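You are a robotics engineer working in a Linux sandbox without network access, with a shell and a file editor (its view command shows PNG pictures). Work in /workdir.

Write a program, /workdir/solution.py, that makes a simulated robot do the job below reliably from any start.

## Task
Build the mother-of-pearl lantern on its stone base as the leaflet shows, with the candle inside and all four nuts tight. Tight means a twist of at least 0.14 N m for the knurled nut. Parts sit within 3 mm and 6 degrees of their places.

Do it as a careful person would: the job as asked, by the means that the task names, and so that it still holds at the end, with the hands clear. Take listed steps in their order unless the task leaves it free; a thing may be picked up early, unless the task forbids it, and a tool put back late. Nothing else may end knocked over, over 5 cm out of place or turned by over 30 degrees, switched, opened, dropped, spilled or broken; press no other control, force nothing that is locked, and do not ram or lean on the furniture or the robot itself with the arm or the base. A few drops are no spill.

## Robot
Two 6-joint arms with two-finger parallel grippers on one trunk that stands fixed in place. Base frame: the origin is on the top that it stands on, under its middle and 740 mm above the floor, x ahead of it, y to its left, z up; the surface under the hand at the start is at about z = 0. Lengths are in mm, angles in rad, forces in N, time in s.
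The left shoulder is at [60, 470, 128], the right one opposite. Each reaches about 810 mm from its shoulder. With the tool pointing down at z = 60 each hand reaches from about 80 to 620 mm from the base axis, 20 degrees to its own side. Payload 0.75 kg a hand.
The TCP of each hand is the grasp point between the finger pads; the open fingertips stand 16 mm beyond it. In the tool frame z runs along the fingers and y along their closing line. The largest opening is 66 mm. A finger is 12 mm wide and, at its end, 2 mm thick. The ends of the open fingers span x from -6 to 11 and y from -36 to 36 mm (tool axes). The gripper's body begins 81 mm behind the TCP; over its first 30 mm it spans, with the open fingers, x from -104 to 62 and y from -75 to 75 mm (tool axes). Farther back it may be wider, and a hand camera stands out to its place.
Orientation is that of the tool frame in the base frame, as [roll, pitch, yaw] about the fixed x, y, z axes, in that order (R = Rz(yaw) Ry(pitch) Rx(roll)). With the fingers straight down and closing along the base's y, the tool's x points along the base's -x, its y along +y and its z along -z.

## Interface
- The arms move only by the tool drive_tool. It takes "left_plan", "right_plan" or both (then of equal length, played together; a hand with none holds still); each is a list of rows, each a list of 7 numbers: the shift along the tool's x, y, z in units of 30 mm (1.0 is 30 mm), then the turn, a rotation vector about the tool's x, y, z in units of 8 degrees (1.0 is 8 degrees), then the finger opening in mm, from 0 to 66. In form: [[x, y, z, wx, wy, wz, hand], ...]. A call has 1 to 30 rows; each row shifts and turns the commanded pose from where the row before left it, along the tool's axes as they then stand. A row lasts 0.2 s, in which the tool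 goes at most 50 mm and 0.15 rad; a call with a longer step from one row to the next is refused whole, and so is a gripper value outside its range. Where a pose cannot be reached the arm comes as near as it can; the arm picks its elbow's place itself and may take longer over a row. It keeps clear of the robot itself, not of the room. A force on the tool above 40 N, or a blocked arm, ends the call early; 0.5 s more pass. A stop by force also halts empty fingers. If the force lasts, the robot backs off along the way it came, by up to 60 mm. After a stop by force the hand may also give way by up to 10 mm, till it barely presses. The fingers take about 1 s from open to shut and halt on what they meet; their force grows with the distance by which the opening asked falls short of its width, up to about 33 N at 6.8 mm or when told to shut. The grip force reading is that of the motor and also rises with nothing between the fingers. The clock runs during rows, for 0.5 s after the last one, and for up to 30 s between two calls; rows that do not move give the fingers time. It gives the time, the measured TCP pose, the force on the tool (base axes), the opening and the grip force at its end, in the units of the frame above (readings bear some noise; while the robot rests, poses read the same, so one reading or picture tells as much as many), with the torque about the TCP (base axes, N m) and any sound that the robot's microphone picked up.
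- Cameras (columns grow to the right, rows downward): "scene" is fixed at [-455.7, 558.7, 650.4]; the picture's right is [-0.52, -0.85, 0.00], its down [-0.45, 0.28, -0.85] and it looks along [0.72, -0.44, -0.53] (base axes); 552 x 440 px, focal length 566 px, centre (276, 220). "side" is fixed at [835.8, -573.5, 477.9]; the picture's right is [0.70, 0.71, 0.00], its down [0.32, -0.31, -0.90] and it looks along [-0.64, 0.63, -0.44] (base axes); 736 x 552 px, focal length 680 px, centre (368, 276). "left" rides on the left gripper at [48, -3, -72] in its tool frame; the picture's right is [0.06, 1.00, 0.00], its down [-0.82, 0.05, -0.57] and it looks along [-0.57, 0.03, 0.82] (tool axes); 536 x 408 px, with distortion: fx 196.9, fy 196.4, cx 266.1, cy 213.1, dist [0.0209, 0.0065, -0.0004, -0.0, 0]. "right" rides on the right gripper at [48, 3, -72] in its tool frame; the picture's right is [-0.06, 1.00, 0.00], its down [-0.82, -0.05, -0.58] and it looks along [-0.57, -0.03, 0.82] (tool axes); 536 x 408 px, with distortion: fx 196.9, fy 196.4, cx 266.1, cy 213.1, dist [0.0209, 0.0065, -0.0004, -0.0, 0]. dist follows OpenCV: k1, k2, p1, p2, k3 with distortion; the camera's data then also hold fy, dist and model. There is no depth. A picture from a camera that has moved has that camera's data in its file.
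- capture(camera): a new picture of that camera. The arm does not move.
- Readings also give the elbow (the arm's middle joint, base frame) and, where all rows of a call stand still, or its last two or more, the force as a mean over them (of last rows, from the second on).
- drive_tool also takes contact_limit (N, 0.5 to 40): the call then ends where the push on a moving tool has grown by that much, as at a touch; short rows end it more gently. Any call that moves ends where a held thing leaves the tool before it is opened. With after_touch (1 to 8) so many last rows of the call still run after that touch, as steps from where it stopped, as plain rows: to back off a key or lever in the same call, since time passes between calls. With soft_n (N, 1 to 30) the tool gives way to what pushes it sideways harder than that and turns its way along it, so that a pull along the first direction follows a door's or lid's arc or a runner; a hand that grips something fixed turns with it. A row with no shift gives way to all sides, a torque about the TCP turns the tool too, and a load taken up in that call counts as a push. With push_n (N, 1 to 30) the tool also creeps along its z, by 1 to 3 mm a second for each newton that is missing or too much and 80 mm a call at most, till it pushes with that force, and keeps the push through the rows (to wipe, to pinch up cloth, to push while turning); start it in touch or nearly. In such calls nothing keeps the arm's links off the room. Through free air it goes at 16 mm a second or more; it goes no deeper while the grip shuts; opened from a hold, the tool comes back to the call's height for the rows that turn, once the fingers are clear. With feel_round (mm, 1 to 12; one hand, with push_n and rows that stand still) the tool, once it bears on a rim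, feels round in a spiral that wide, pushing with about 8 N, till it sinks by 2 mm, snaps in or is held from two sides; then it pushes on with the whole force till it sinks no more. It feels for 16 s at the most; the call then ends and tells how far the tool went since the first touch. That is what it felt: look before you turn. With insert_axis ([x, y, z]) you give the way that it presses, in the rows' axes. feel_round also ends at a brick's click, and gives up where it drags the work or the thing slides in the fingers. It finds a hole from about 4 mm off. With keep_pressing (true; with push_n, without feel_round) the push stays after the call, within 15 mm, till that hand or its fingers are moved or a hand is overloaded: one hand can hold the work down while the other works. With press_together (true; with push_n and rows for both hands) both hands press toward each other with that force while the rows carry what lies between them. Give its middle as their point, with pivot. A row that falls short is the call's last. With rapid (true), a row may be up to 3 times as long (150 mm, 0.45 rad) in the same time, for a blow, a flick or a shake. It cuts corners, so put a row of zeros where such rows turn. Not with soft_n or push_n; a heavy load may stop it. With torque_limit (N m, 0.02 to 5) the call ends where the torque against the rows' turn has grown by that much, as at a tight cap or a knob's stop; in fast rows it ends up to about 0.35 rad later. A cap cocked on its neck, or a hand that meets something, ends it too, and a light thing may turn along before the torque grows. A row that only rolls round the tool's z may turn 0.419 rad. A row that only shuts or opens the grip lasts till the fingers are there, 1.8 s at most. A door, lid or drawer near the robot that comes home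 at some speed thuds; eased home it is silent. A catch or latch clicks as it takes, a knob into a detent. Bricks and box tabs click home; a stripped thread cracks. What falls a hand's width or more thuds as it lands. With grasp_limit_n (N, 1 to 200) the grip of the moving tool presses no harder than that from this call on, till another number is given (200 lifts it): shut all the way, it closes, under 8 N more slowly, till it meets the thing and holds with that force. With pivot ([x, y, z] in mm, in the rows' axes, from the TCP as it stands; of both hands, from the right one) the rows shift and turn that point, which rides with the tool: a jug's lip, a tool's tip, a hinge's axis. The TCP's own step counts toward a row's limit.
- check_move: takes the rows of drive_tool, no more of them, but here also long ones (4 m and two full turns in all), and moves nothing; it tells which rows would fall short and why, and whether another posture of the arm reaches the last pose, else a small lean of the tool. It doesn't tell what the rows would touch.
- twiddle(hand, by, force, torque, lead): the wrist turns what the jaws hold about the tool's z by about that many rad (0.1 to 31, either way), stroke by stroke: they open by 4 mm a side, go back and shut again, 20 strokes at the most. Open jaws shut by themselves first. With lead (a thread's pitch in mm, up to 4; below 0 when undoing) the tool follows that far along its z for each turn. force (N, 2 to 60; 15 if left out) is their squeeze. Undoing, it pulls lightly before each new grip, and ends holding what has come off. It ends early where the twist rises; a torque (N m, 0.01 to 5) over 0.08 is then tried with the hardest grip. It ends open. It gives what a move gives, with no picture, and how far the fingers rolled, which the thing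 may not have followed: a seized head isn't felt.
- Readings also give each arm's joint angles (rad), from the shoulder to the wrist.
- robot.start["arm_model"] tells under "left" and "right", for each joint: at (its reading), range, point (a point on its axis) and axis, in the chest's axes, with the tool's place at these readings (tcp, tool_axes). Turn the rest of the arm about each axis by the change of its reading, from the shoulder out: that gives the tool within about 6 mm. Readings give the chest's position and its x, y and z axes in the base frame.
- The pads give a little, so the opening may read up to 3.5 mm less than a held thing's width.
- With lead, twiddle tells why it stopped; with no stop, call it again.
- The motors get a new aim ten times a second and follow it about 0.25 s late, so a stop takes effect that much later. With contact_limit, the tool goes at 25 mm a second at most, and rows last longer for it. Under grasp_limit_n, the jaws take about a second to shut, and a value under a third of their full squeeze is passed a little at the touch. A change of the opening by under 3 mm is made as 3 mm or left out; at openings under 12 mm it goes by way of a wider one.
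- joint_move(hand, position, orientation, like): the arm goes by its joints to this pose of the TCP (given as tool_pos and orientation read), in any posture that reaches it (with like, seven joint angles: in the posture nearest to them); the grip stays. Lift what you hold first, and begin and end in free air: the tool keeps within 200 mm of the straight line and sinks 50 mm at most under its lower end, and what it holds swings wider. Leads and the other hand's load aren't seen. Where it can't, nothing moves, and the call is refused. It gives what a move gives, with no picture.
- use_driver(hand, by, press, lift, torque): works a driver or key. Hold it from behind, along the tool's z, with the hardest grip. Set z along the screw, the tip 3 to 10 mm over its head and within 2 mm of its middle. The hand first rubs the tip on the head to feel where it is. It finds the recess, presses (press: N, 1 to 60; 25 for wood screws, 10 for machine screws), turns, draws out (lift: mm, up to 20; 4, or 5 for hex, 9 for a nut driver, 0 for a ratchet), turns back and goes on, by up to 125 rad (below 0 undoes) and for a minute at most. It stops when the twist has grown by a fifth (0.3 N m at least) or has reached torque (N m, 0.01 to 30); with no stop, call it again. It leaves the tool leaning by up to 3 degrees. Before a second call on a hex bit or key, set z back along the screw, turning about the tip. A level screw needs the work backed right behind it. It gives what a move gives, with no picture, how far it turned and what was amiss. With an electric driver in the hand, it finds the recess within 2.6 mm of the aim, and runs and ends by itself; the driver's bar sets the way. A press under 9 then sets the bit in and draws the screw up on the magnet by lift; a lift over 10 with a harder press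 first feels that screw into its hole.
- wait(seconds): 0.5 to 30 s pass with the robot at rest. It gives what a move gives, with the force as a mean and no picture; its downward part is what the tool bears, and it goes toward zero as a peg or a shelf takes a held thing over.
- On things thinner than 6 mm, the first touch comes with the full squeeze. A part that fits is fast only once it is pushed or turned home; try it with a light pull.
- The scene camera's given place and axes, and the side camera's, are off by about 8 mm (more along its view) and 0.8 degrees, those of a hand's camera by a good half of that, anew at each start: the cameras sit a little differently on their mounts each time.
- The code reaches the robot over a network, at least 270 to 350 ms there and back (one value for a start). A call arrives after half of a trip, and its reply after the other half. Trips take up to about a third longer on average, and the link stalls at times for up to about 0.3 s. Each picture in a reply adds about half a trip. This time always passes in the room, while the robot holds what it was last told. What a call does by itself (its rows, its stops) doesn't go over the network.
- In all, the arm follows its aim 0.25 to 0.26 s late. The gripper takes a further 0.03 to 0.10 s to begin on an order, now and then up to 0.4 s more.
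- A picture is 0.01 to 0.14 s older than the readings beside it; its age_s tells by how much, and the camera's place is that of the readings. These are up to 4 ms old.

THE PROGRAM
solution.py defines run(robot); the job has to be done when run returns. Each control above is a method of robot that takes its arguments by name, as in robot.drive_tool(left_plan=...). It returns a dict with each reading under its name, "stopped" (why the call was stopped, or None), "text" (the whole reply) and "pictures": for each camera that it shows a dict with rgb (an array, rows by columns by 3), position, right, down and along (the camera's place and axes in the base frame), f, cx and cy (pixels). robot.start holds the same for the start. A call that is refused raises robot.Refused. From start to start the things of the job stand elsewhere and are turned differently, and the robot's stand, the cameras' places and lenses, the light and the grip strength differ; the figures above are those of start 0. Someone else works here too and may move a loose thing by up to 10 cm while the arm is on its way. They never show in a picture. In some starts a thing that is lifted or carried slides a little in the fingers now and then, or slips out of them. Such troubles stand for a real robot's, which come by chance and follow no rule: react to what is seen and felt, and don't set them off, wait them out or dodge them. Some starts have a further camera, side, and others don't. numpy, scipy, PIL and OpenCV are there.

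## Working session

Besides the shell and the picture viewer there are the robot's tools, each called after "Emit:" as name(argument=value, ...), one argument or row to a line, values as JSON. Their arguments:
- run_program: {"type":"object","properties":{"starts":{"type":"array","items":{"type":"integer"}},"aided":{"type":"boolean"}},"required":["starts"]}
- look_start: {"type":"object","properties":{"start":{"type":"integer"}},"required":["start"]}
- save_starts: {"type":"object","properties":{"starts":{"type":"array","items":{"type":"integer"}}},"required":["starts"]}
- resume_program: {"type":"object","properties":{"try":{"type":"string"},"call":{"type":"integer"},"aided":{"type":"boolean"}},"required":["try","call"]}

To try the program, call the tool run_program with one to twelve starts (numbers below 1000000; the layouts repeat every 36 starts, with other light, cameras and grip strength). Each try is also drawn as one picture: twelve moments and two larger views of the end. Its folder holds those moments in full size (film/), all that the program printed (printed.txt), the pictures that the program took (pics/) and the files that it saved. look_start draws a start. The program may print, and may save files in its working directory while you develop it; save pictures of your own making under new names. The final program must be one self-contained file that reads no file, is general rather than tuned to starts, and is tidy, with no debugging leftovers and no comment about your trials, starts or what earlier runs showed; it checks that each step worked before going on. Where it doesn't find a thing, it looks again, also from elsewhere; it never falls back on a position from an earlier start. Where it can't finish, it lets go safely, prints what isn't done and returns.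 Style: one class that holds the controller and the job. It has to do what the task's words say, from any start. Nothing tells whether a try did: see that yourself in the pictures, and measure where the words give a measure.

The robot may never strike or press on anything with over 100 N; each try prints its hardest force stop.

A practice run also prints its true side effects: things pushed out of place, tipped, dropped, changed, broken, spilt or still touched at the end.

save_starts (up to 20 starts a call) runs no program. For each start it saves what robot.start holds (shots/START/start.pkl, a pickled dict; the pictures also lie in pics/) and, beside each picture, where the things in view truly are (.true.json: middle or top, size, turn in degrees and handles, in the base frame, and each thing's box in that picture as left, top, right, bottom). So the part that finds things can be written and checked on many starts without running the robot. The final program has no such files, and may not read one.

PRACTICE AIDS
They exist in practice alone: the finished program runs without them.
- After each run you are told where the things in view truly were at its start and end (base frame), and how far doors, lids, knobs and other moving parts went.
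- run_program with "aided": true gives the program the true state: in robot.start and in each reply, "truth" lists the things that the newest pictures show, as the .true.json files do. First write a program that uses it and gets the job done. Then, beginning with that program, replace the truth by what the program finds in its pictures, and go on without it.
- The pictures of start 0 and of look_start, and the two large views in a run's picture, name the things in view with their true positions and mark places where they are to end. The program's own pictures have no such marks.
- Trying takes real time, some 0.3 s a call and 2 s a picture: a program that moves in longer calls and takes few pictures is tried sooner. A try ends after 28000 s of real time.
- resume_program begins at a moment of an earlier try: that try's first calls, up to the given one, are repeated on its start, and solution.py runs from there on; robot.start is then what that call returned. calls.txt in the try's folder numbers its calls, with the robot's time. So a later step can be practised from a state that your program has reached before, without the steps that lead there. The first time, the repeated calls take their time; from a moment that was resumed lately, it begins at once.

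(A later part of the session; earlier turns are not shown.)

Emit:
run_program(
  starts=[36,39,40,41,42,44,45,47,48,49,51,58],
)

```text
start 36: the program ran to its end; ended at 2533 s after 1358 calls; force stops 0; side effects: none; picture: runs/018_start36/film.png
truly, at the start (base frame, mm): candle cup middle [158.0, 177.0, 10.0], turned -43.0 degrees; pillar candle middle [370.0, 475.0, 20.0], turned -20.0 degrees; corner post middle [293.0, 359.0, 64.0], turned -91.0 degrees; corner post middle [292.0, 305.0, 64.0], turned -91.0 degrees; corner post middle [290.0, 251.0, 64.0], turned -91.0 degrees; corner post middle [289.0, 197.0, 64.0], turned -91.0 degrees; carved panel middle [380.0, 304.0, 25.0], turned 0.0 degrees; carved panel middle [380.0, 258.0, 25.0], turned 0.0 degrees; carved panel middle [380.0, 212.0, 25.0], turned 0.0 degrees; carved panel middle [380.0, 166.0, 25.0], turned 0.0 degrees; shell pane middle [379.0, -128.0, 34.0], turned -4.0 degrees; shell pane middle [376.0, -174.0, 34.0], turned -4.0 degrees; shell pane middle [373.0, -220.0, 34.0], turned -4.0 degrees; shell pane middle [370.0, -266.0, 34.0], turned -4.0 degrees; top frame middle [232.0, -315.0, 19.0], turned -79.0 degrees; copper cowl middle [118.0, 323.0, 26.0], turned 162.0 degrees
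truly, at the end (base frame, mm): candle cup middle [326.0, 0.0, 40.0], turned -58.0 degrees; pillar candle middle [326.0, -1.0, 54.0], turned -110.0 degrees; corner post middle [282.0, 43.0, 83.0], turned -180.0 degrees; corner post middle [282.0, -45.0, 83.0], turned -180.0 degrees; corner post middle [369.0, -45.0, 83.0], turned 179.0 degrees; corner post middle [370.0, 43.0, 83.0], turned -90.0 degrees; carved panel middle [369.0, 0.0, 56.0], turned -91.0 degrees; carved panel middle [326.0, -45.0, 56.0], turned 180.0 degrees; shell pane middle [325.0, 44.0, 105.0], turned -180.0 degrees; shell pane middle [370.0, -2.0, 105.0], turned 90.0 degrees; shell pane middle [325.0, -44.0, 105.0], turned 0.0 degrees; shell pane middle [281.0, -1.0, 105.0], turned 90.0 degrees; top frame middle [326.0, -1.0, 140.0], turned -1.0 degrees; copper cowl middle [327.0, -2.0, 162.0], turned 57.0 degrees; knurled nut middle [370.0, 43.0, 155.0], turned 130.0 degrees; knurled nut middle [282.0, 44.0, 155.0], turned 172.0 degrees
9.7] twist 0.20 
1330   roll -2.70 -> -2.691 35.7 [11.0, -15.3, 6.0] twist 0.01 
1331   tight at 0.4 base (326.0 0.0 0.0 | 0.0 0.0 -0.4)
1332 TAKE cowl 1 left tilt 12 [119. 322.   0.] seat None q [-1.42 -0.38  2.62  0.22  1.03 -2.3 ] cost 0.8 drop 0
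1337 take miss [ 0.2 -1.3 -4.6] [-0.3 -0.3 -0.1] share 0.52
1339 take miss [ 0.  -1.1 -3.3] [-0.3 -0.3 -0.1] share 0.50
1341 take miss [ 0.1 -1.8 -2.8] [-0.1 -0.1 -0.3] share 0.50
1342 gripped 16.8 of 18.4 20.6
1344 held (0.3 0.0 2.7 | -0.3 -0.1 -0.0) share 0.54
1344 LEAVE cowl 1 left tilt 12 [327.  -0. 138.] seat 0 q [-1.06  0.5   1.    0.02  1.43  0.02] cost 0.0 drop 0
1349   to 12.4: (0.7 -0.5 10.6 | 0.2 0.3 -0.1) share 0.59 (-0.1 0.0 0.0 | 0.0 0.1 0.0)
1351   to 2.4: (1.0 0.3 0.4 | 0.2 0.2 -0.0) share 0.59 (-0.0 0.0 0.1 | 0.0 0.1 0.1)
1353   to -2.0: (1.5 0.3 -0.1 | 0.1 -0.2 -0.1) share 0.59 (0.0 0.0 0.1 | -0.1 -0.0 0.1)
1356 left (1.3 0.2 -0.2 | 0.1 -0.0 -0.0) share 0.61
The lantern is built and its nuts are tight.
calls 1358 cpu 111

start 39: the program ran to its end; ended at 1781 s after 1001 calls; force stops 0; side effects: none; picture: runs/018_start39/film.png
truly, at the start (base frame, mm): candle cup middle [48.0, 279.0, 10.0], turned 143.0 degrees; pillar candle middle [99.0, 151.0, 20.0], turned -115.0 degrees; corner post middle [256.0, 265.0, 64.0], turned -86.0 degrees; corner post middle [259.0, 211.0, 64.0], turned -86.0 degrees; corner post middle [263.0, 157.0, 64.0], turned -86.0 degrees; corner post middle [267.0, 103.0, 64.0], turned -86.0 degrees; carved panel middle [377.0, 165.0, 25.0], turned 4.0 degrees; carved panel middle [380.0, 119.0, 25.0], turned 4.0 degrees; carved panel middle [384.0, 73.0, 25.0], turned 4.0 degrees; carved panel middle [387.0, 27.0, 25.0], turned 4.0 degrees; shell pane middle [380.0, -276.0, 34.0], turned 6.0 degrees; shell pane middle [385.0, -322.0, 34.0], turned 6.0 degrees; shell pane middle [390.0, -367.0, 34.0], turned 6.0 degrees; shell pane middle [395.0, -413.0, 34.0], turned 6.0 degrees; top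 frame middle [337.0, -540.0, 19.0], turned -95.0 degrees; copper cowl middle [502.0, 362.0, 26.0], turned -140.0 degrees
truly, at the end (base frame, mm): candle cup middle [329.0, -98.0, 40.0], turned 171.0 degrees; pillar candle middle [330.0, -99.0, 54.0], turned -102.0 degrees; corner post middle [370.0, -143.0, 83.0], turned 178.0 degrees; corner post middle [374.0, -56.0, 83.0], turned -92.0 degrees; corner post middle [285.0, -53.0, 83.0], turned -93.0 degrees; corner post middle [283.0, -141.0, 83.0], turned -89.0 degrees; carved panel middle [377.0, 165.0, 25.0], turned 4.0 degrees; carved panel middle [605.0, 196.0, 20.0], turned -51.0 degrees; carved panel middle [284.0, -97.0, 56.0], turned -92.0 degrees; carved panel middle [669.0, -495.0, 2.0], turned -56.0 degrees; shell pane middle [380.0, -276.0, 34.0], turned 6.0 degrees; shell pane middle [385.0, -322.0, 34.0], turned 6.0 degrees; shell pane middle [390.0, -367.0, 34.0], turned 6.0 degrees; shell pane middle [395.0, -413.0, 34.0], turned 6.0 degrees; top frame middle [337.0, -540.0, 19.0], turned -95.0 degrees; copper cowl middle [502.0, 362.0, 26.0], turned -140.0 degrees
966   to -2.0: (-0.6 0.3 2.7 | 0.4 0.8 0.2) share 0.41 (0.4 -0.1 1.1 | 0.2 -1.0 -0.4)
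 969   wiggle -2.0: (-0.9 0.4 2.7 | 0.8 1.1 -0.0) share 0.43 (0.4 -0.2 1.2 | 0.5 -1.4 -0.6)
 972   to 67.2: (-2.0 0.2 67.0 | -0.0 0.3 0.2) share 0.69 (1.2 -0.0 2.9 | 0.2 -0.1 -0.2)
 975   to 64.2: (0.5 0.5 63.3 | -0.4 0.1 0.3) share 0.71 (-1.5 -0.1 -3.4 | -0.3 0.0 0.2)
 978   to 54.2: (-0.8 -0.7 49.8 | -0.6 0.5 0.3) share 0.62 (-1.6 -0.1 -3.1 | -0.4 -0.2 0.1)
 981   to 42.2: (-0.4 -0.4 40.7 | -0.4 0.4 -0.0) share 0.68 (-1.8 -0.1 -2.9 | -0.3 -0.5 0.1)
 984   to -2.0: (0.4 0.6 2.5 | -0.1 0.7 0.3) share 0.48 (-0.8 -0.1 -1.5 | -0.0 -1.3 -0.0)
 987   wiggle -2.0: (-0.2 0.4 2.7 | 0.3 1.3 0.3) share 0.46 (-0.7 -0.1 -1.3 | 0.2 -1.8 -0.1)
 990   to 67.2: (0.2 -0.7 63.0 | -0.8 0.3 -0.2) share 0.74 (-1.4 -0.0 -2.7 | -0.2 0.0 0.2)
 990 TROUBLE the panel does not go in
Setback: the panel does not go in.
Not in place: panel, panel, panel, pane, pane, pane, pane, frame, nut, nut, nut, nut, cowl.
calls 1001 cpu 122

start 40: the program ran to its end; ended at 2614 s after 1322 calls; force stops 0; side effects: none; picture: runs/018_start40/film.png
truly, at the start (base frame, mm): candle cup middle [488.0, 282.0, 10.0], turned -90.0 degrees; pillar candle middle [71.0, 118.0, 20.0], turned 5.0 degrees; corner post middle [272.0, 234.0, 64.0], turned -94.0 degrees; corner post middle [269.0, 180.0, 64.0], turned -94.0 degrees; corner post middle [265.0, 126.0, 64.0], turned -94.0 degrees; corner post middle [262.0, 73.0, 64.0], turned -94.0 degrees; carved panel middle [374.0, 219.0, 25.0], turned -4.0 degrees; carved panel middle [371.0, 173.0, 25.0], turned -4.0 degrees; carved panel middle [368.0, 128.0, 25.0], turned -4.0 degrees; carved panel middle [366.0, 82.0, 25.0], turned -4.0 degrees; shell pane middle [330.0, -275.0, 34.0], turned -12.0 degrees; shell pane middle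 [321.0, -320.0, 34.0], turned -12.0 degrees; shell pane middle [311.0, -365.0, 34.0], turned -12.0 degrees; shell pane middle [301.0, -410.0, 34.0], turned -12.0 degrees; top frame middle [362.0, -524.0, 19.0], turned -90.0 degrees; copper cowl middle [170.0, 329.0, 26.0], turned 72.0 degrees
truly, at the end (base frame, mm): candle cup middle [322.0, -109.0, 40.0], turned -128.0 degrees; pillar candle middle [323.0, -109.0, 54.0], turned 4.0 degrees; corner post middle [366.0, -154.0, 83.0], turned 88.0 degrees; corner post middle [278.0, -152.0, 83.0], turned -90.0 degrees; corner post middle [368.0, -66.0, 83.0], turned -91.0 degrees; corner post middle [280.0, -64.0, 83.0], turned -91.0 degrees; carved panel middle [279.0, -109.0, 56.0], turned -91.0 degrees; carved panel middle [323.0, -153.0, 56.0], turned 179.0 degrees; carved panel middle [367.0, -109.0, 56.0], turned 89.0 degrees; carved panel middle [324.0, -65.0, 56.0], turned 179.0 degrees; shell pane middle [324.0, -65.0, 105.0], turned -1.0 degrees; shell pane middle [323.0, -152.0, 105.0], turned -1.0 degrees; shell pane middle [368.0, -110.0, 105.0], turned 89.0 degrees; shell pane middle [279.0, -108.0, 105.0], turned 89.0 degrees; top frame middle [323.0, -110.0, 140.0], turned -1.0 degrees; copper cowl middle [322.0, -110.0, 162.0], turned 26.0 degrees
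 -0.1 -0.1 -0.1) share 0.69 (-0.0 -0.0 -0.0 | -0.0 0.0 -0.0)
1291   to -1.5: (0.4 0.2 -0.5 | -0.0 0.2 -0.2) share 0.68 (0.0 -0.0 0.1 | 0.0 -0.5 -0.1)
1294 left (0.4 0.5 0.0 | 0.0 0.0 0.0) share 0.71
1294 TAKE cowl 1 right tilt 0 [161. -40.   0.] seat None q [1.33 0.4  1.63 0.03 1.17 0.05] cost 0.0 drop 0
1303 take miss [-1.1  1.3  0.5] [-0.1  0.1 -0.5] share 0.58
1305 take miss [-0.7  1.2  0.5] [-0.1  0.2 -0.3] share 0.57
1306 gripped 16.3 of 18.4 32.7
1308 held (0.4 -0.1 -0.3 | -0.2 0.1 -0.0) share 0.67
1308 LEAVE cowl 1 right tilt 0 [ 334. -110.  138.] seat 0 q [ 0.91  0.33  1.27  0.03  1.6  -0.09] cost 0.0 drop 0
1313   to 12.4: (0.6 0.3 12.9 | -0.1 0.0 -0.0) share 0.53 (0.0 0.0 0.0 | 0.0 -0.1 0.1)
1315   to 2.4: (0.5 0.3 3.9 | -0.1 0.1 0.0) share 0.49 (0.2 0.0 0.0 | 0.0 -0.3 0.1)
1317   to -2.0: (-0.0 0.4 -0.1 | -0.0 0.2 0.1) share 0.42 (0.2 0.0 -0.1 | 0.1 -0.3 0.2)
1320 left (-0.1 0.5 -0.4 | 0.1 0.1 -0.1) share 0.46
The lantern is built and its nuts are tight.
calls 1322 cpu 133

start 41: the program ran to its end; ended at 2674 s after 1521 calls; force stops 0; side effects: none; picture: runs/018_start41/film.png
truly, at the start (base frame, mm): candle cup middle [294.0, 365.0, 10.0], turned 12.0 degrees; pillar candle middle [186.0, 365.0, 20.0], turned -4.0 degrees; corner post middle [192.0, 265.0, 64.0], turned -124.0 degrees; corner post middle [162.0, 221.0, 64.0], turned -124.0 degrees; corner post middle [132.0, 176.0, 64.0], turned -124.0 degrees; corner post middle [102.0, 131.0, 64.0], turned -124.0 degrees; carved panel middle [411.0, 268.0, 25.0], turned 1.0 degrees; carved panel middle [411.0, 222.0, 25.0], turned 1.0 degrees; carved panel middle [412.0, 176.0, 25.0], turned 1.0 degrees; carved panel middle [413.0, 130.0, 25.0], turned 1.0 degrees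; shell pane middle [391.0, -132.0, 34.0], turned 16.0 degrees; shell pane middle [403.0, -176.0, 34.0], turned 16.0 degrees; shell pane middle [416.0, -220.0, 34.0], turned 16.0 degrees; shell pane middle [428.0, -265.0, 34.0], turned 16.0 degrees; top frame middle [355.0, -459.0, 19.0], turned -122.0 degrees; copper cowl middle [484.0, 454.0, 26.0], turned 101.0 degrees
truly, at the end (base frame, mm): candle cup middle [328.0, 3.0, 40.0], turned -40.0 degrees; corner post middle [280.0, 43.0, 83.0], turned -174.0 degrees; corner post middle [289.0, -45.0, 83.0], turned -174.0 degrees; corner post middle [377.0, -36.0, 83.0], turned -85.0 degrees; corner post middle [367.0, 52.0, 83.0], turned -84.0 degrees; carved panel middle [324.0, 47.0, 56.0], turned 6.0 degrees; carved panel middle [285.0, -2.0, 56.0], turned -84.0 degrees; carved panel middle [372.0, 8.0, 56.0], turned -84.0 degrees; carved panel middle [334.0, -40.0, 56.0], turned 6.0 degrees; shell pane middle [323.0, 48.0, 105.0], turned 6.0 degrees; shell pane middle [373.0, 8.0, 105.0], turned 97.0 degrees; shell pane middle [332.0, -40.0, 105.0], turned 6.0 degrees; shell pane middle [284.0, -2.0, 105.0], turned 96.0 degrees; top frame middle [329.0, 3.0, 140.0], turned 6.0 degrees; copper cowl middle [329.0, 3.0, 162.0], turned 33.0 degrees; knurled nut middle [289.0, -45.0, 155.0], turned -29.0 degrees
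 0.22 
1492   roll -2.20 -> -2.217 20.8 [-1.5, 4.1, -0.5] twist 0.23 
1493   roll -2.17 -> -2.194 20.8 [-2.7, 4.2, 0.5] twist 0.22 
1495   roll -2.70 -> -2.695 35.8 [-5.0, 10.1, -4.1] twist -0.02 
1496   tight at 0.5 base (325.1 3.1 0.0 | 0.0 0.0 6.4)
1497 TAKE cowl 1 left tilt 12 [479. 454.   0.] seat None q [-0.06  0.23  1.93  0.06  0.75 -0.1 ] cost 0.0 drop 0
1502 take miss [-1.4  0.2  1.1] [0.2 0.3 0.2] share 0.63
1503 gripped 16.9 of 18.4 21.2
1505 held (0.9 -0.2 -2.7 | -0.2 0.3 0.1) share 0.61
1505 LEAVE cowl 1 left tilt 12 [326.   3. 138.] seat 0 q [-1.06  0.5   1.03  0.01  1.38  0.11] cost 0.0 drop 0
1511   to 12.4: (0.2 -0.9 10.8 | -0.2 0.1 0.3) share 0.56 (0.0 -0.0 -0.0 | -0.0 -0.1 0.0)
1513   to 2.4: (0.2 -1.0 0.4 | -0.2 -0.1 0.2) share 0.58 (0.0 -0.0 0.0 | -0.1 0.1 0.0)
1515   to -2.0: (0.2 -0.5 0.1 | -0.1 -0.1 0.2) share 0.58 (0.1 -0.0 -0.0 | -0.0 -0.2 0.0)
1518 left (0.0 -0.3 -0.3 | -0.0 0.1 0.1) share 0.62
The lantern is built and its nuts are tight.
calls 1521 cpu 110

start 42: the program ran to its end; ended at 2329 s after 1110 calls; force stops 1, the hardest at 40 N; side effects: none; picture: runs/018_start42/film.png
truly, at the start (base frame, mm): candle cup middle [376.0, 374.0, 10.0], turned 36.0 degrees; pillar candle middle [47.0, 103.0, 20.0], turned 22.0 degrees; corner post middle [218.0, 240.0, 64.0], turned -84.0 degrees; corner post middle [224.0, 186.0, 64.0], turned -84.0 degrees; corner post middle [230.0, 132.0, 64.0], turned -84.0 degrees; corner post middle [236.0, 79.0, 64.0], turned -84.0 degrees; carved panel middle [344.0, 244.0, 25.0], turned -4.0 degrees; carved panel middle [341.0, 198.0, 25.0], turned -4.0 degrees; carved panel middle [338.0, 152.0, 25.0], turned -4.0 degrees; carved panel middle [335.0, 106.0, 25.0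], turned -4.0 degrees; shell pane middle [278.0, -215.0, 34.0], turned 18.0 degrees; shell pane middle [292.0, -259.0, 34.0], turned 18.0 degrees; shell pane middle [306.0, -303.0, 34.0], turned 18.0 degrees; shell pane middle [320.0, -347.0, 34.0], turned 18.0 degrees; top frame middle [334.0, -463.0, 19.0], turned -89.0 degrees; copper cowl middle [212.0, 381.0, 26.0], turned -89.0 degrees
truly, at the end (base frame, mm): candle cup middle [282.0, -56.0, 40.0], turned -51.0 degrees; pillar candle middle [283.0, -57.0, 54.0], turned -87.0 degrees; corner post middle [320.0, -105.0, 83.0], turned -96.0 degrees; corner post middle [329.0, -17.0, 83.0], turned -95.0 degrees; corner post middle [233.0, -95.0, 83.0], turned -96.0 degrees; corner post middle [242.0, -8.0, 83.0], turned -96.0 degrees; carved panel middle [286.0, -13.0, 56.0], turned -6.0 degrees; carved panel middle [237.0, -52.0, 56.0], turned 84.0 degrees; carved panel middle [324.0, -60.0, 56.0], turned -96.0 degrees; carved panel middle [277.0, -100.0, 56.0], turned -6.0 degrees; shell pane middle [286.0, -12.0, 105.0], turned -6.0 degrees; shell pane middle [277.0, -100.0, 105.0], turned -6.0 degrees; shell pane middle [325.0, -60.0, 105.0], turned 84.0 degrees; shell pane middle [237.0, -51.0, 105.0], turned 84.0 degrees; top frame middle [280.0, -56.0, 140.0], turned -6.0 degrees; copper cowl middle [280.0, -57.0, 162.0], turned -34.0 degrees
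  roll 0.27 -> 0.250 20.7 [-10.9, -19.4, -8.5] twist 0.25 
1079   roll 0.30 -> 0.278 20.5 [-12.3, -21.6, -7.8] twist 0.27 
1081   roll -2.70 -> -2.697 35.5 [-4.5, -7.2, -6.0] twist -0.03 
1082   tight at 0.4 base (281.0 -56.1 0.0 | 0.0 0.0 -4.4)
1083 TAKE cowl 1 left tilt 12 [216. 381.   0.] seat None q [-0.27 -0.36  2.61 -0.25  0.97  1.95] cost 0.6 drop 0
1091 take miss [-0.1  0.8 -0.4] [ 0.3 -0.1  0.4] share 0.65
1092 gripped 16.7 of 18.4 25.2
1094 held (0.1 -0.2 -0.1 | -0.3 0.7 0.2) share 0.65
1094 LEAVE cowl 1 left tilt 13 [281. -56. 138.] seat 0 q [-1.17  0.64  0.76 -0.    1.52 -0.07] cost 0.2 drop 0
1100   to 12.4: (1.0 0.2 13.6 | 0.0 -0.3 0.2) share 0.52 (-0.1 -0.1 0.2 | -0.1 0.1 -0.0)
1102   to 2.4: (1.0 -0.9 0.8 | -0.1 -0.1 -0.0) share 0.53 (-0.1 -0.1 0.1 | -0.1 0.2 0.0)
1104   to -2.0: (0.4 -1.0 0.5 | -0.2 -0.5 -0.2) share 0.52 (-0.1 -0.1 0.2 | -0.2 0.2 -0.0)
1107 left (0.5 -1.0 -0.0 | -0.2 0.1 -0.2) share 0.61
The lantern is built and its nuts are tight.
calls 1110 cpu 110

start 44: the program ran to its end; ended at 2321 s after 1095 calls; force stops 0; side effects: none; picture: runs/018_start44/film.png
truly, at the start (base frame, mm): candle cup middle [337.0, 364.0, 10.0], turned 104.0 degrees; pillar candle middle [543.0, 279.0, 20.0], turned -25.0 degrees; corner post middle [144.0, 253.0, 64.0], turned -81.0 degrees; corner post middle [153.0, 200.0, 64.0], turned -81.0 degrees; corner post middle [162.0, 146.0, 64.0], turned -81.0 degrees; corner post middle [171.0, 93.0, 64.0], turned -81.0 degrees; carved panel middle [368.0, 262.0, 25.0], turned -6.0 degrees; carved panel middle [363.0, 216.0, 25.0], turned -6.0 degrees; carved panel middle [358.0, 171.0, 25.0], turned -6.0 degrees; carved panel middle [353.0, 125.0, 25.0], turned -6.0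 degrees; shell pane middle [409.0, -139.0, 34.0], turned 0.0 degrees; shell pane middle [409.0, -185.0, 34.0], turned 0.0 degrees; shell pane middle [409.0, -231.0, 34.0], turned 0.0 degrees; shell pane middle [409.0, -277.0, 34.0], turned 0.0 degrees; top frame middle [407.0, -428.0, 19.0], turned -105.0 degrees; copper cowl middle [468.0, 401.0, 26.0], turned -155.0 degrees
truly, at the end (base frame, mm): candle cup middle [330.0, -2.0, 40.0], turned 23.0 degrees; pillar candle middle [329.0, -2.0, 54.0], turned 78.0 degrees; corner post middle [373.0, -48.0, 83.0], turned -93.0 degrees; corner post middle [378.0, 40.0, 83.0], turned -93.0 degrees; corner post middle [290.0, 44.0, 83.0], turned -93.0 degrees; corner post middle [286.0, -44.0, 83.0], turned -92.0 degrees; carved panel middle [334.0, 42.0, 56.0], turned -2.0 degrees; carved panel middle [375.0, -4.0, 56.0], turned -93.0 degrees; carved panel middle [330.0, -46.0, 56.0], turned 178.0 degrees; carved panel middle [287.0, -1.0, 56.0], turned -92.0 degrees; shell pane middle [334.0, 42.0, 105.0], turned -2.0 degrees; shell pane middle [376.0, -5.0, 105.0], turned 87.0 degrees; shell pane middle [330.0, -46.0, 105.0], turned -3.0 degrees; shell pane middle [287.0, -1.0, 105.0], turned 88.0 degrees; top frame middle [331.0, -2.0, 140.0], turned -3.0 degrees; copper cowl middle [332.0, -1.0, 162.0], turned 157.0 degrees
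65 20.5 [-4.6, 8.1, -4.1] twist 0.31 
1068   roll -2.70 -> -2.697 35.6 [4.5, -6.9, 1.5] twist -0.03 
1069   tight at 0.1 base (338.8 -4.2 0.0 | 0.0 0.0 -2.9)
1070 TAKE cowl 1 left tilt 12 [478. 399.   0.] seat None q [-0.17  0.24  1.91  0.02  0.83  0.16] cost 0.0 drop 0
1075 take miss [ 1.6 -0.9 -0.4] [-0.1  0.3 -0.1] share 0.62
1076 gripped 16.4 of 18.4 33.2
1078 held (-1.4 -0.1 -0.6 | -0.1 -0.1 0.1) share 0.60
1078 LEAVE cowl 1 left tilt 12 [339.  -4. 138.] seat 0 q [-1.05  0.55  0.94  0.03  1.49  0.1 ] cost 0.0 drop 0
1083   to 12.4: (-0.4 -0.1 12.4 | -0.2 -0.1 -0.0) share 0.54 (-0.1 -0.0 0.2 | -0.0 0.1 0.0)
1085   to 2.4: (0.1 1.8 6.4 | 0.2 -0.4 0.1) share 0.54 (-0.1 -0.0 0.2 | -0.0 0.1 0.1)
1087   wiggle 2.4: (-0.1 -0.4 1.0 | -0.2 -0.8 0.0) share 0.56 (-0.1 -0.0 0.1 | -0.0 1.1 0.1)
1089   to -2.0: (0.4 1.1 0.6 | 0.2 -1.2 0.1) share 0.57 (-0.2 -0.1 0.1 | 0.0 1.2 0.1)
1092 left (-0.2 1.0 -0.1 | 0.0 0.1 0.2) share 0.61
The lantern is built and its nuts are tight.
calls 1095 cpu 107

start 45: the program ran to its end; ended at 2370 s after 1104 calls; force stops 0; side effects: none; picture: runs/018_start45/film.png
truly, at the start (base frame, mm): candle cup middle [545.0, 190.0, 10.0], turned -47.0 degrees; pillar candle middle [209.0, 344.0, 20.0], turned -102.0 degrees; corner post middle [216.0, 256.0, 64.0], turned -104.0 degrees; corner post middle [203.0, 204.0, 64.0], turned -104.0 degrees; corner post middle [190.0, 151.0, 64.0], turned -104.0 degrees; corner post middle [177.0, 99.0, 64.0], turned -104.0 degrees; carved panel middle [325.0, 261.0, 25.0], turned 2.0 degrees; carved panel middle [327.0, 215.0, 25.0], turned 2.0 degrees; carved panel middle [328.0, 169.0, 25.0], turned 2.0 degrees; carved panel middle [330.0, 123.0, 25.0], turned 2.0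 degrees; shell pane middle [367.0, -170.0, 34.0], turned 0.0 degrees; shell pane middle [367.0, -216.0, 34.0], turned 0.0 degrees; shell pane middle [367.0, -262.0, 34.0], turned 0.0 degrees; shell pane middle [366.0, -308.0, 34.0], turned 0.0 degrees; top frame middle [430.0, -461.0, 19.0], turned -90.0 degrees; copper cowl middle [298.0, 457.0, 26.0], turned -5.0 degrees
truly, at the end (base frame, mm): candle cup middle [320.0, -61.0, 40.0], turned 106.0 degrees; pillar candle middle [321.0, -60.0, 54.0], turned -145.0 degrees; corner post middle [366.0, -103.0, 83.0], turned -179.0 degrees; corner post middle [363.0, -15.0, 83.0], turned -88.0 degrees; corner post middle [278.0, -105.0, 83.0], turned -88.0 degrees; corner post middle [275.0, -18.0, 83.0], turned -88.0 degrees; carved panel middle [320.0, -16.0, 56.0], turned -178.0 degrees; carved panel middle [277.0, -62.0, 56.0], turned -88.0 degrees; carved panel middle [364.0, -58.0, 56.0], turned 92.0 degrees; carved panel middle [322.0, -104.0, 56.0], turned -178.0 degrees; shell pane middle [319.0, -16.0, 105.0], turned -178.0 degrees; shell pane middle [322.0, -104.0, 105.0], turned 2.0 degrees; shell pane middle [365.0, -59.0, 105.0], turned 92.0 degrees; shell pane middle [276.0, -61.0, 105.0], turned 92.0 degrees; top frame middle [321.0, -61.0, 140.0], turned 2.0 degrees; copper cowl middle [321.0, -61.0, 162.0], turned -7.0 degrees
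.8 [-6.5, -10.2, -1.7] twist 0.30 
1073   roll -2.70 -> -2.693 35.6 [2.0, 3.4, -0.2] twist -0.01 
1074   tight at 0.4 base (315.0 -58.9 0.0 | 0.0 0.0 2.2)
1075 TAKE cowl 1 left tilt 24 [292. 458.   0.] seat None q [ 0.32 -0.26  2.58 -0.57  0.8   1.75] cost 0.5 drop 0
1083 take miss [ 1.4 -0.5  0.4] [-0.2  0.   0.2] share 0.59
1084 gripped 16.8 of 18.4 32.0
1086 held (-1.4 -0.0 -0.8 | -0.1 0.2 0.1) share 0.56
1086 LEAVE cowl 1 left tilt 24 [315. -59. 138.] seat 0 q [-1.15  0.53  1.02  0.06  1.15 -0.17] cost 0.0 drop 0
1092   to 12.4: (-0.1 -1.3 9.2 | -0.4 0.6 0.0) share 0.43 (0.1 0.0 -0.0 | -0.0 0.1 0.0)
1094   to 12.4: (0.2 -0.9 8.3 | -0.4 0.4 -0.0) share 0.43 (0.0 0.0 -0.0 | -0.0 0.0 -0.0)
1096   to 2.4: (0.0 -0.3 -0.2 | -0.1 0.1 -0.1) share 0.45 (0.1 -0.0 -0.1 | -0.0 0.1 -0.0)
1098   to -2.0: (0.2 -0.2 -0.2 | -0.1 0.1 -0.2) share 0.42 (0.2 -0.0 -0.1 | -0.1 -0.2 -0.0)
1101 left (0.2 -0.1 -0.3 | -0.0 0.0 -0.0) share 0.52
The lantern is built and its nuts are tight.
calls 1104 cpu 108

start 47: the program ran to its end; ended at 2567 s after 1279 calls; force stops 0; side effects: none; picture: runs/018_start47/film.png
truly, at the start (base frame, mm): candle cup middle [102.0, 339.0, 10.0], turned 84.0 degrees; pillar candle middle [530.0, 155.0, 20.0], turned -123.0 degrees; corner post middle [41.0, 240.0, 64.0], turned -53.0 degrees; corner post middle [74.0, 197.0, 64.0], turned -53.0 degrees; corner post middle [106.0, 154.0, 64.0], turned -53.0 degrees; corner post middle [138.0, 110.0, 64.0], turned -53.0 degrees; carved panel middle [334.0, 260.0, 25.0], turned 7.0 degrees; carved panel middle [340.0, 215.0, 25.0], turned 7.0 degrees; carved panel middle [346.0, 169.0, 25.0], turned 7.0 degrees; carved panel middle [352.0, 123.0, 25.0], turned 7.0 degrees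; shell pane middle [300.0, -217.0, 34.0], turned 2.0 degrees; shell pane middle [301.0, -263.0, 34.0], turned 2.0 degrees; shell pane middle [303.0, -309.0, 34.0], turned 2.0 degrees; shell pane middle [305.0, -355.0, 34.0], turned 2.0 degrees; top frame middle [306.0, -508.0, 19.0], turned -67.0 degrees; copper cowl middle [333.0, 390.0, 26.0], turned -94.0 degrees
truly, at the end (base frame, mm): candle cup middle [279.0, -60.0, 40.0], turned 65.0 degrees; pillar candle middle [278.0, -61.0, 54.0], turned -82.0 degrees; corner post middle [320.0, -108.0, 83.0], turned -95.0 degrees; corner post middle [233.0, -102.0, 83.0], turned -94.0 degrees; corner post middle [326.0, -20.0, 83.0], turned -95.0 degrees; corner post middle [239.0, -14.0, 83.0], turned -93.0 degrees; carved panel middle [283.0, -17.0, 56.0], turned 176.0 degrees; carved panel middle [236.0, -58.0, 56.0], turned 86.0 degrees; carved panel middle [277.0, -104.0, 56.0], turned -4.0 degrees; carved panel middle [323.0, -64.0, 56.0], turned -94.0 degrees; shell pane middle [283.0, -17.0, 105.0], turned -4.0 degrees; shell pane middle [277.0, -105.0, 105.0], turned -4.0 degrees; shell pane middle [323.0, -65.0, 105.0], turned 86.0 degrees; shell pane middle [236.0, -58.0, 105.0], turned 86.0 degrees; top frame middle [280.0, -60.0, 140.0], turned -4.0 degrees; copper cowl middle [280.0, -61.0, 162.0], turned -113.0 degrees
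1247   roll -2.33 -> -2.353 20.7 [-0.1, -1.7, 0.2] twist 0.20 
1248   roll -2.31 -> -2.325 20.7 [-1.4, -5.7, -1.1] twist 0.21 
1250   roll -2.70 -> -2.691 35.9 [1.4, 5.6, 2.8] twist -0.01 
1251   tight at -0.0 base (276.8 -64.0 0.0 | 0.0 0.0 -4.2)
1252 TAKE cowl 1 left tilt 24 [334. 387.   0.] seat None q [-0.12 -0.21  2.53 -0.45  0.54  1.08] cost 0.2 drop 0
1260 take miss [-0.  -1.2  0.7] [ 0.2 -0.1  0.5] share 0.49
1261 gripped 16.8 of 18.4 24.6
1263 held (1.4 -0.1 -2.3 | -0.4 -0.9 0.2) share 0.52
1263 LEAVE cowl 1 left tilt 23 [277. -63. 138.] seat 0 q [-1.21  0.5   1.06  0.09  1.17 -0.08] cost 0.0 drop 0
1269   to 12.4: (0.2 -1.0 13.9 | -0.0 0.7 -0.0) share 0.46 (0.2 -0.0 -0.2 | -0.0 -0.5 0.0)
1271   to 2.4: (0.3 -0.2 3.1 | -0.0 0.7 0.1) share 0.49 (0.2 -0.1 -0.2 | -0.0 -0.6 0.1)
1273   to -2.0: (0.4 -0.1 0.0 | -0.1 0.3 0.1) share 0.49 (0.2 -0.1 -0.2 | -0.0 -0.4 0.2)
1276 left (0.3 0.0 -0.3 | -0.1 0.0 0.1) share 0.58
The lantern is built and its nuts are tight.
calls 1279 cpu 112

start 48: the program ran to its end; ended at 2113 s after 1046 calls; force stops 0; side effects: none; picture: runs/018_start48/film.png
truly, at the start (base frame, mm): candle cup middle [327.0, 513.0, 10.0], turned -45.0 degrees; pillar candle middle [326.0, 613.0, 20.0], turned 119.0 degrees; corner post middle [241.0, 389.0, 64.0], turned -109.0 degrees; corner post middle [224.0, 338.0, 64.0], turned -109.0 degrees; corner post middle [206.0, 287.0, 64.0], turned -109.0 degrees; corner post middle [189.0, 236.0, 64.0], turned -109.0 degrees; carved panel middle [340.0, 404.0, 25.0], turned 1.0 degrees; carved panel middle [340.0, 358.0, 25.0], turned 1.0 degrees; carved panel middle [341.0, 312.0, 25.0], turned 1.0 degrees; carved panel middle [342.0, 266.0, 25.0], turned 1.0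 degrees; shell pane middle [374.0, -34.0, 34.0], turned -7.0 degrees; shell pane middle [369.0, -79.0, 34.0], turned -7.0 degrees; shell pane middle [363.0, -125.0, 34.0], turned -7.0 degrees; shell pane middle [358.0, -171.0, 34.0], turned -7.0 degrees; top frame middle [210.0, -288.0, 19.0], turned -77.0 degrees; copper cowl middle [566.0, 521.0, 26.0], turned 82.0 degrees
truly, at the end (base frame, mm): candle cup middle [324.0, 117.0, 40.0], turned -152.0 degrees; pillar candle middle [324.0, 117.0, 54.0], turned -2.0 degrees; corner post middle [279.0, 74.0, 83.0], turned -179.0 degrees; corner post middle [280.0, 162.0, 83.0], turned 178.0 degrees; corner post middle [367.0, 73.0, 83.0], turned 179.0 degrees; corner post middle [368.0, 160.0, 83.0], turned -90.0 degrees; carved panel middle [280.0, 118.0, 56.0], turned -91.0 degrees; carved panel middle [368.0, 116.0, 56.0], turned -91.0 degrees; carved panel middle [323.0, 74.0, 56.0], turned -1.0 degrees; carved panel middle [325.0, 161.0, 56.0], turned -1.0 degrees; shell pane middle [367.0, 117.0, 105.0], turned -91.0 degrees; shell pane middle [279.0, 118.0, 105.0], turned 89.0 degrees; shell pane middle [323.0, 74.0, 105.0], turned -1.0 degrees; shell pane middle [324.0, 161.0, 105.0], turned -1.0 degrees; top frame middle [325.0, 117.0, 140.0], turned -1.0 degrees; copper cowl middle [325.0, 117.0, 162.0], turned 37.0 degrees
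ist 0.27 
1018   roll -2.19 -> -2.211 20.6 [-3.7, 7.1, -1.8] twist 0.24 
1019   roll -2.17 -> -2.185 20.6 [-3.7, 3.9, -0.6] twist 0.29 
1021   roll -2.70 -> -2.691 35.5 [-4.0, 6.6, -6.2] twist -0.03 
1022   tight at 1.4 base (320.6 119.4 0.0 | 0.0 0.0 0.1)
1023 TAKE cowl 1 left tilt 0 [561. 522.   0.] seat None q [ 0.11  0.6   1.28 -0.03  1.23  0.13] cost 0.0 drop 0
1028 take miss [-0.9 -0.7 -0.5] [0.1 0.2 0.2] share 0.70
1029 gripped 16.7 of 18.4 32.6
1031 held (0.6 0.1 0.4 | 0.1 -0.3 0.1) share 0.74
1031 LEAVE cowl 1 left tilt -0 [321. 120. 138.] seat 0 q [-0.92  0.28  1.34 -0.03  1.5  -0.13] cost 0.0 drop 0
1037   to 12.4: (0.6 -0.3 12.6 | 0.0 0.1 0.2) share 0.62 (0.0 0.0 -0.0 | 0.0 -0.0 -0.0)
1039   to 2.4: (-0.1 -0.1 2.4 | 0.1 0.1 0.1) share 0.61 (0.1 0.0 -0.0 | 0.0 -0.1 -0.0)
1041   to -2.0: (0.6 -0.1 -0.1 | 0.1 -0.3 0.1) share 0.60 (-0.0 0.0 0.1 | 0.1 0.1 -0.0)
1044 left (0.3 -0.1 -0.3 | -0.2 -0.0 -0.1) share 0.63
The lantern is built and its nuts are tight.
calls 1046 cpu 101

start 49: the program ran to its end; ended at 1760 s after 956 calls; force stops 0; side effects: none; picture: runs/018_start49/film.png
truly, at the start (base frame, mm): candle cup middle [61.0, 155.0, 10.0], turned 61.0 degrees; pillar candle middle [412.0, 470.0, 20.0], turned -2.0 degrees; corner post middle [261.0, 347.0, 64.0], turned -92.0 degrees; corner post middle [259.0, 293.0, 64.0], turned -92.0 degrees; corner post middle [257.0, 239.0, 64.0], turned -92.0 degrees; corner post middle [255.0, 185.0, 64.0], turned -92.0 degrees; carved panel middle [376.0, 311.0, 25.0], turned 4.0 degrees; carved panel middle [379.0, 265.0, 25.0], turned 4.0 degrees; carved panel middle [382.0, 219.0, 25.0], turned 4.0 degrees; carved panel middle [385.0, 173.0, 25.0], turned 4.0 degrees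; shell pane middle [394.0, -174.0, 34.0], turned -17.0 degrees; shell pane middle [381.0, -218.0, 34.0], turned -17.0 degrees; shell pane middle [368.0, -262.0, 34.0], turned -17.0 degrees; shell pane middle [354.0, -306.0, 34.0], turned -17.0 degrees; top frame middle [320.0, -420.0, 19.0], turned -90.0 degrees; copper cowl middle [259.0, 439.0, 26.0], turned 94.0 degrees
truly, at the end (base frame, mm): candle cup middle [330.0, 0.0, 40.0], turned 60.0 degrees; pillar candle middle [330.0, 0.0, 54.0], turned -93.0 degrees; corner post middle [286.0, 44.0, 83.0], turned -179.0 degrees; corner post middle [374.0, 44.0, 83.0], turned -180.0 degrees; corner post middle [374.0, -44.0, 83.0], turned 180.0 degrees; corner post middle [286.0, -44.0, 83.0], turned -89.0 degrees; carved panel middle [330.0, 44.0, 56.0], turned 0.0 degrees; carved panel middle [286.0, 1.0, 56.0], turned -90.0 degrees; carved panel middle [374.0, 0.0, 56.0], turned -90.0 degrees; carved panel middle [331.0, -44.0, 56.0], turned 180.0 degrees; shell pane middle [331.0, 44.0, 105.0], turned 0.0 degrees; shell pane middle [374.0, -1.0, 105.0], turned 90.0 degrees; shell pane middle [329.0, -44.0, 105.0], turned 0.0 degrees; shell pane middle [286.0, 0.0, 105.0], turned 90.0 degrees; top frame middle [330.0, 0.0, 140.0], turned 0.0 degrees; copper cowl middle [259.0, 439.0, 26.0], turned 94.0 degrees
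 None q [ 1.23  0.2   2.04  0.05  0.89 -0.04] cost 0.0 drop 0
 929 take miss [-1.  -0.1  0. ] [-0.2 -0.2  0. ] share 0.48
 930 gripped 24.3 of 22.0 32.7
 931 TROUBLE the fingers did not get the nut
Setback: the fingers did not get the nut.
 935 discover nut 1 [ 176. -131.    0.] worth 0.50 [0.77]
 935 TAKE nut 1 right tilt 0 [ 177. -133.    0.] seat None q [ 1.22  0.2   2.04  0.05  0.89 -0.04] cost 0.0 drop 0
 940 take miss [-0.6 -0.3  0.3] [-0.1 -0.1 -0.2] share 0.49
 941 gripped 24.3 of 22.0 33.1
 942 TROUBLE the fingers did not get the nut
Setback: the fingers did not get the nut.
 946 discover nut 1 [ 180. -131.    0.] worth 0.50 [0.83]
 946 TAKE nut 1 right tilt 0 [ 178. -133.    0.] seat None q [ 1.22  0.2   2.04  0.05  0.89 -0.04] cost 0.0 drop 0
 951 take miss [-0.1 -0.6 -0.2] [-0.1 -0.1 -0.1] share 0.32
 952 gripped 24.3 of 22.0 33.2
 953 TROUBLE the fingers did not get the nut
Setback: the fingers did not get the nut.
Not in place: nut, nut, nut, nut, cowl.
calls 956 cpu 95

start 51: the program ran to its end; ended at 1966 s after 969 calls; force stops 0; side effects: none; picture: runs/018_start51/film.png
truly, at the start (base frame, mm): candle cup middle [258.0, 400.0, 10.0], turned 51.0 degrees; pillar candle middle [492.0, 359.0, 20.0], turned -39.0 degrees; corner post middle [281.0, 302.0, 64.0], turned -104.0 degrees; corner post middle [268.0, 250.0, 64.0], turned -104.0 degrees; corner post middle [255.0, 197.0, 64.0], turned -104.0 degrees; corner post middle [243.0, 145.0, 64.0], turned -104.0 degrees; carved panel middle [386.0, 278.0, 25.0], turned 0.0 degrees; carved panel middle [386.0, 232.0, 25.0], turned 0.0 degrees; carved panel middle [387.0, 186.0, 25.0], turned 0.0 degrees; carved panel middle [387.0, 140.0, 25.0], turned 0.0 degrees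; shell pane middle [357.0, -130.0, 34.0], turned 14.0 degrees; shell pane middle [368.0, -174.0, 34.0], turned 14.0 degrees; shell pane middle [379.0, -219.0, 34.0], turned 14.0 degrees; shell pane middle [391.0, -263.0, 34.0], turned 14.0 degrees; top frame middle [360.0, -437.0, 19.0], turned -68.0 degrees; copper cowl middle [356.0, 443.0, 26.0], turned 152.0 degrees
truly, at the end (base frame, mm): candle cup middle [327.0, -3.0, 40.0], turned -13.0 degrees; pillar candle middle [326.0, -3.0, 54.0], turned -117.0 degrees; corner post middle [285.0, 44.0, 83.0], turned 177.0 degrees; corner post middle [280.0, -43.0, 83.0], turned 177.0 degrees; corner post middle [373.0, 40.0, 83.0], turned 177.0 degrees; corner post middle [368.0, -48.0, 83.0], turned -94.0 degrees; carved panel middle [283.0, 0.0, 56.0], turned -93.0 degrees; carved panel middle [330.0, 42.0, 56.0], turned -3.0 degrees; carved panel middle [370.0, -4.0, 56.0], turned -93.0 degrees; carved panel middle [324.0, -46.0, 56.0], turned 177.0 degrees; shell pane middle [329.0, 41.0, 105.0], turned -3.0 degrees; shell pane middle [371.0, -4.0, 105.0], turned 87.0 degrees; shell pane middle [324.0, -45.0, 105.0], turned -3.0 degrees; shell pane middle [282.0, 0.0, 105.0], turned 87.0 degrees; top frame middle [327.0, -2.0, 140.0], turned -3.0 degrees; copper cowl middle [327.0, -1.0, 162.0], turned 89.0 degrees
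TAKE cowl 1 left tilt 12 [358. 445.   0.] seat None q [-0.08 -0.12  2.38 -0.03  0.69 -0.18] cost 0.0 drop 0
 946 take miss [2.  0.6 1.6] [-0.3  0.5  0.3] share 0.60
 948 take miss [-0.3 -0.5  0.3] [-0.1 -0.1 -0.1] share 0.62
 949 gripped 16.8 of 18.4 32.6
 951 held (0.5 -0.1 0.4 | -0.2 0.3 0.0) share 0.63
 951 LEAVE cowl 1 left tilt 12 [330.   0. 138.] seat 0 q [-1.02  0.51  1.   -0.08  1.44 -0.01] cost 0.0 drop 0
 955 TROUBLE the cowl has slid in the fingers
Setback: the cowl has slid in the fingers.
 955 LEAVE cowl 1 left tilt 12 [330.  -0. 138.] seat 0 q [-1.02  0.52  0.96 -0.07  1.47 -0.01] cost 0.0 drop 0
 960   to 12.4: (-0.2 0.7 12.2 | 0.0 0.4 -0.1) share 0.60 (-0.0 -0.0 0.0 | -0.0 -0.0 0.0)
 962   to 2.4: (-0.3 0.5 3.3 | 0.0 0.1 -0.1) share 0.60 (-0.1 -0.0 0.0 | -0.0 0.1 0.0)
 964   to -2.0: (-0.5 0.4 -0.1 | 0.0 -0.2 -0.1) share 0.61 (-0.0 -0.0 0.0 | 0.0 0.2 0.1)
 967 left (-0.6 0.4 -0.4 | -0.0 -0.0 0.0) share 0.65
The lantern is built and its nuts are tight.
calls 969 cpu 83

start 58: the program ran to its end; ended at 2423 s after 1230 calls; force stops 5, the hardest at 40 N; side effects: none; picture: runs/018_start58/film.png
truly, at the start (base frame, mm): candle cup middle [144.0, 249.0, 10.0], turned 139.0 degrees; pillar candle middle [184.0, 68.0, 20.0], turned 36.0 degrees; corner post middle [256.0, 295.0, 64.0], turned -87.0 degrees; corner post middle [259.0, 241.0, 64.0], turned -87.0 degrees; corner post middle [262.0, 187.0, 64.0], turned -87.0 degrees; corner post middle [265.0, 134.0, 64.0], turned -87.0 degrees; carved panel middle [368.0, 282.0, 25.0], turned 0.0 degrees; carved panel middle [369.0, 236.0, 25.0], turned 0.0 degrees; carved panel middle [369.0, 190.0, 25.0], turned 0.0 degrees; carved panel middle [369.0, 144.0, 25.0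], turned 0.0 degrees; shell pane middle [353.0, -175.0, 34.0], turned -3.0 degrees; shell pane middle [350.0, -221.0, 34.0], turned -3.0 degrees; shell pane middle [348.0, -267.0, 34.0], turned -3.0 degrees; shell pane middle [345.0, -313.0, 34.0], turned -3.0 degrees; top frame middle [260.0, -490.0, 19.0], turned -85.0 degrees; copper cowl middle [605.0, 222.0, 26.0], turned 86.0 degrees
truly, at the end (base frame, mm): candle cup middle [323.0, -60.0, 40.0], turned 120.0 degrees; pillar candle middle [323.0, -61.0, 54.0], turned 47.0 degrees; corner post middle [363.0, -108.0, 83.0], turned 175.0 degrees; corner post middle [275.0, -100.0, 83.0], turned -94.0 degrees; corner post middle [371.0, -20.0, 83.0], turned -95.0 degrees; corner post middle [282.0, -13.0, 83.0], turned -93.0 degrees; carved panel middle [327.0, -16.0, 56.0], turned 175.0 degrees; carved panel middle [279.0, -57.0, 56.0], turned -95.0 degrees; carved panel middle [366.0, -63.0, 56.0], turned -95.0 degrees; carved panel middle [319.0, -104.0, 56.0], turned 175.0 degrees; shell pane middle [327.0, -16.0, 105.0], turned -5.0 degrees; shell pane middle [319.0, -104.0, 105.0], turned -5.0 degrees; shell pane middle [366.0, -65.0, 105.0], turned 85.0 degrees; shell pane middle [279.0, -57.0, 105.0], turned 85.0 degrees; top frame middle [323.0, -60.0, 140.0], turned -5.0 degrees; copper cowl middle [605.0, 222.0, 26.0], turned 86.0 degrees
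at 40 N (the readings are from after the stop); the commanded pose is now the measured one
Setback: the right arm was stopped: stopped in row 3 (right hand): the force on the tool passed its limit at 40 N (the readings are from after the stop); the commanded pose is now the measured one.
1102 LEAVE nut 1 right tilt -0 [375. -27. 145.] seat 2 q [ 0.96  0.71  0.68 -0.    1.69 -0.22] cost 1.9 drop 0
1104 STOP stopped in row 8 (right hand): the held thing left the tool; the commanded pose is now the measured one [368. -40. 216.]
1106 TROUBLE the nut slipped out of the fingers
Setback: the nut slipped out of the fingers.
1115 discover nut 1 [444.  95.   0.] worth 0.26 [0.5, 0.02, 0.03]
1167 discover nut 1 [514. 140.   0.] worth 0.32 [0.64, 0.02, 0.01, 0.02, 0.03, 0.06, 0.02, 0.01, 0.16, 0.02, 0.01]
1167 TROUBLE the nut is not to be seen
Setback: the nut is not to be seen.
1228 TROUBLE the nut is not to be seen
Setback: the nut is not to be seen.
Not in place: nut, cowl.
calls 1230 cpu 125
```

```bash
cd /workdir; for r in runs/018_start*; do echo "== $r: $(grep -E 'TROUBLE|STOP stopped' $r/printed.txt | sed 's/TROUBLE the //; s/stopped in row [0-9]* ([a-z]* hand): //g; s/the commanded pose is now the measured one//; s/(the readings are from after the stop);//' | cut -c1-70 | tr -s ' ' | tr '\n' ';')"; done
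```

```text
== runs/018_start36: 
== runs/018_start39:  346 panel is not to be seen; 355 panel was not where it had been; 511 panel was not where it had been; 585 panel does not go in; 650 panel does not go in; 724 panel does not go in; 789 panel does not go in; 854 panel does not go in; 925 panel does not go in; 990 panel does not go in;
== runs/018_start40:  59 cup was not where it had been; 764 pane has slid in the fingers;
== runs/018_start41:  183 post rack was not where it had been; 186 post rack was not where it had been; 189 post rack was not where it had been; 450 panel does not go in; 531 pane has slid in the fingers; 692 STOP the held thing left the tool; [ 175. -293. 52.]; 694 nut slipped out of the fingers; 905 TROUBLE a nut does not come tight;1203 TROUBLE a nut does not come tight;
== runs/018_start42:  388 panel does not go in; 541 pane has slid in the fingers; 685 frame has slid in the fingers;
== runs/018_start44: 
== runs/018_start45: 
== runs/018_start47:  375 panel has slid in the fingers;
== runs/018_start48:  413 pane has slid in the fingers; 690 nut was not where it had been;
== runs/018_start49:  206 post rack was not where it had been; 215 post rack was not where it had been; 454 panel rack is not to be seen; 589 panel does not go in; 657 panel does not go in; 881 frame has slid in the fingers; 899 nut was not where it had been; 906 fingers did not get the nut; 917 fingers did not get the nut; 924 nut was not where it had been; 931 fingers did not get the nut; 942 fingers did not get the nut; 953 fingers did not get the nut;
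== runs/018_start51:  955 cowl has slid in the fingers;
== runs/018_start58:  553 pane has slid in the fingers; 562 pane has slid in the fingers; 842 nut does not go in; 856 nut was not where it had been;1085 STOP the force on the tool passed its limit at 40 N [375. -28. ;1087 right arm was stopped: the force on the tool passed its limit at ;1088 STOP the force on the tool passed its limit at 40 N [375. -28. ;1090 right arm was stopped: the force on the tool passed its limit at ;1092 STOP the force on the tool passed its limit at 40 N [376. -29. ;1094 right arm was stopped: the force on the tool passed its limit at ;1096 STOP the force on the tool passed its limit at 40 N [375. -31. ;1098 right arm was stopped: the force on the tool passed its limit at ;1100 STOP the force on the tool passed its limit at 40 N [375. -30. ;1102 right arm was stopped: the force on the tool passed its limit at ;1104 STOP the held thing left the tool; [368. -40. 216.];1106 nut slipped out of the fingers;1167 nut is not to be seen;1228 nut is not to be seen;
```

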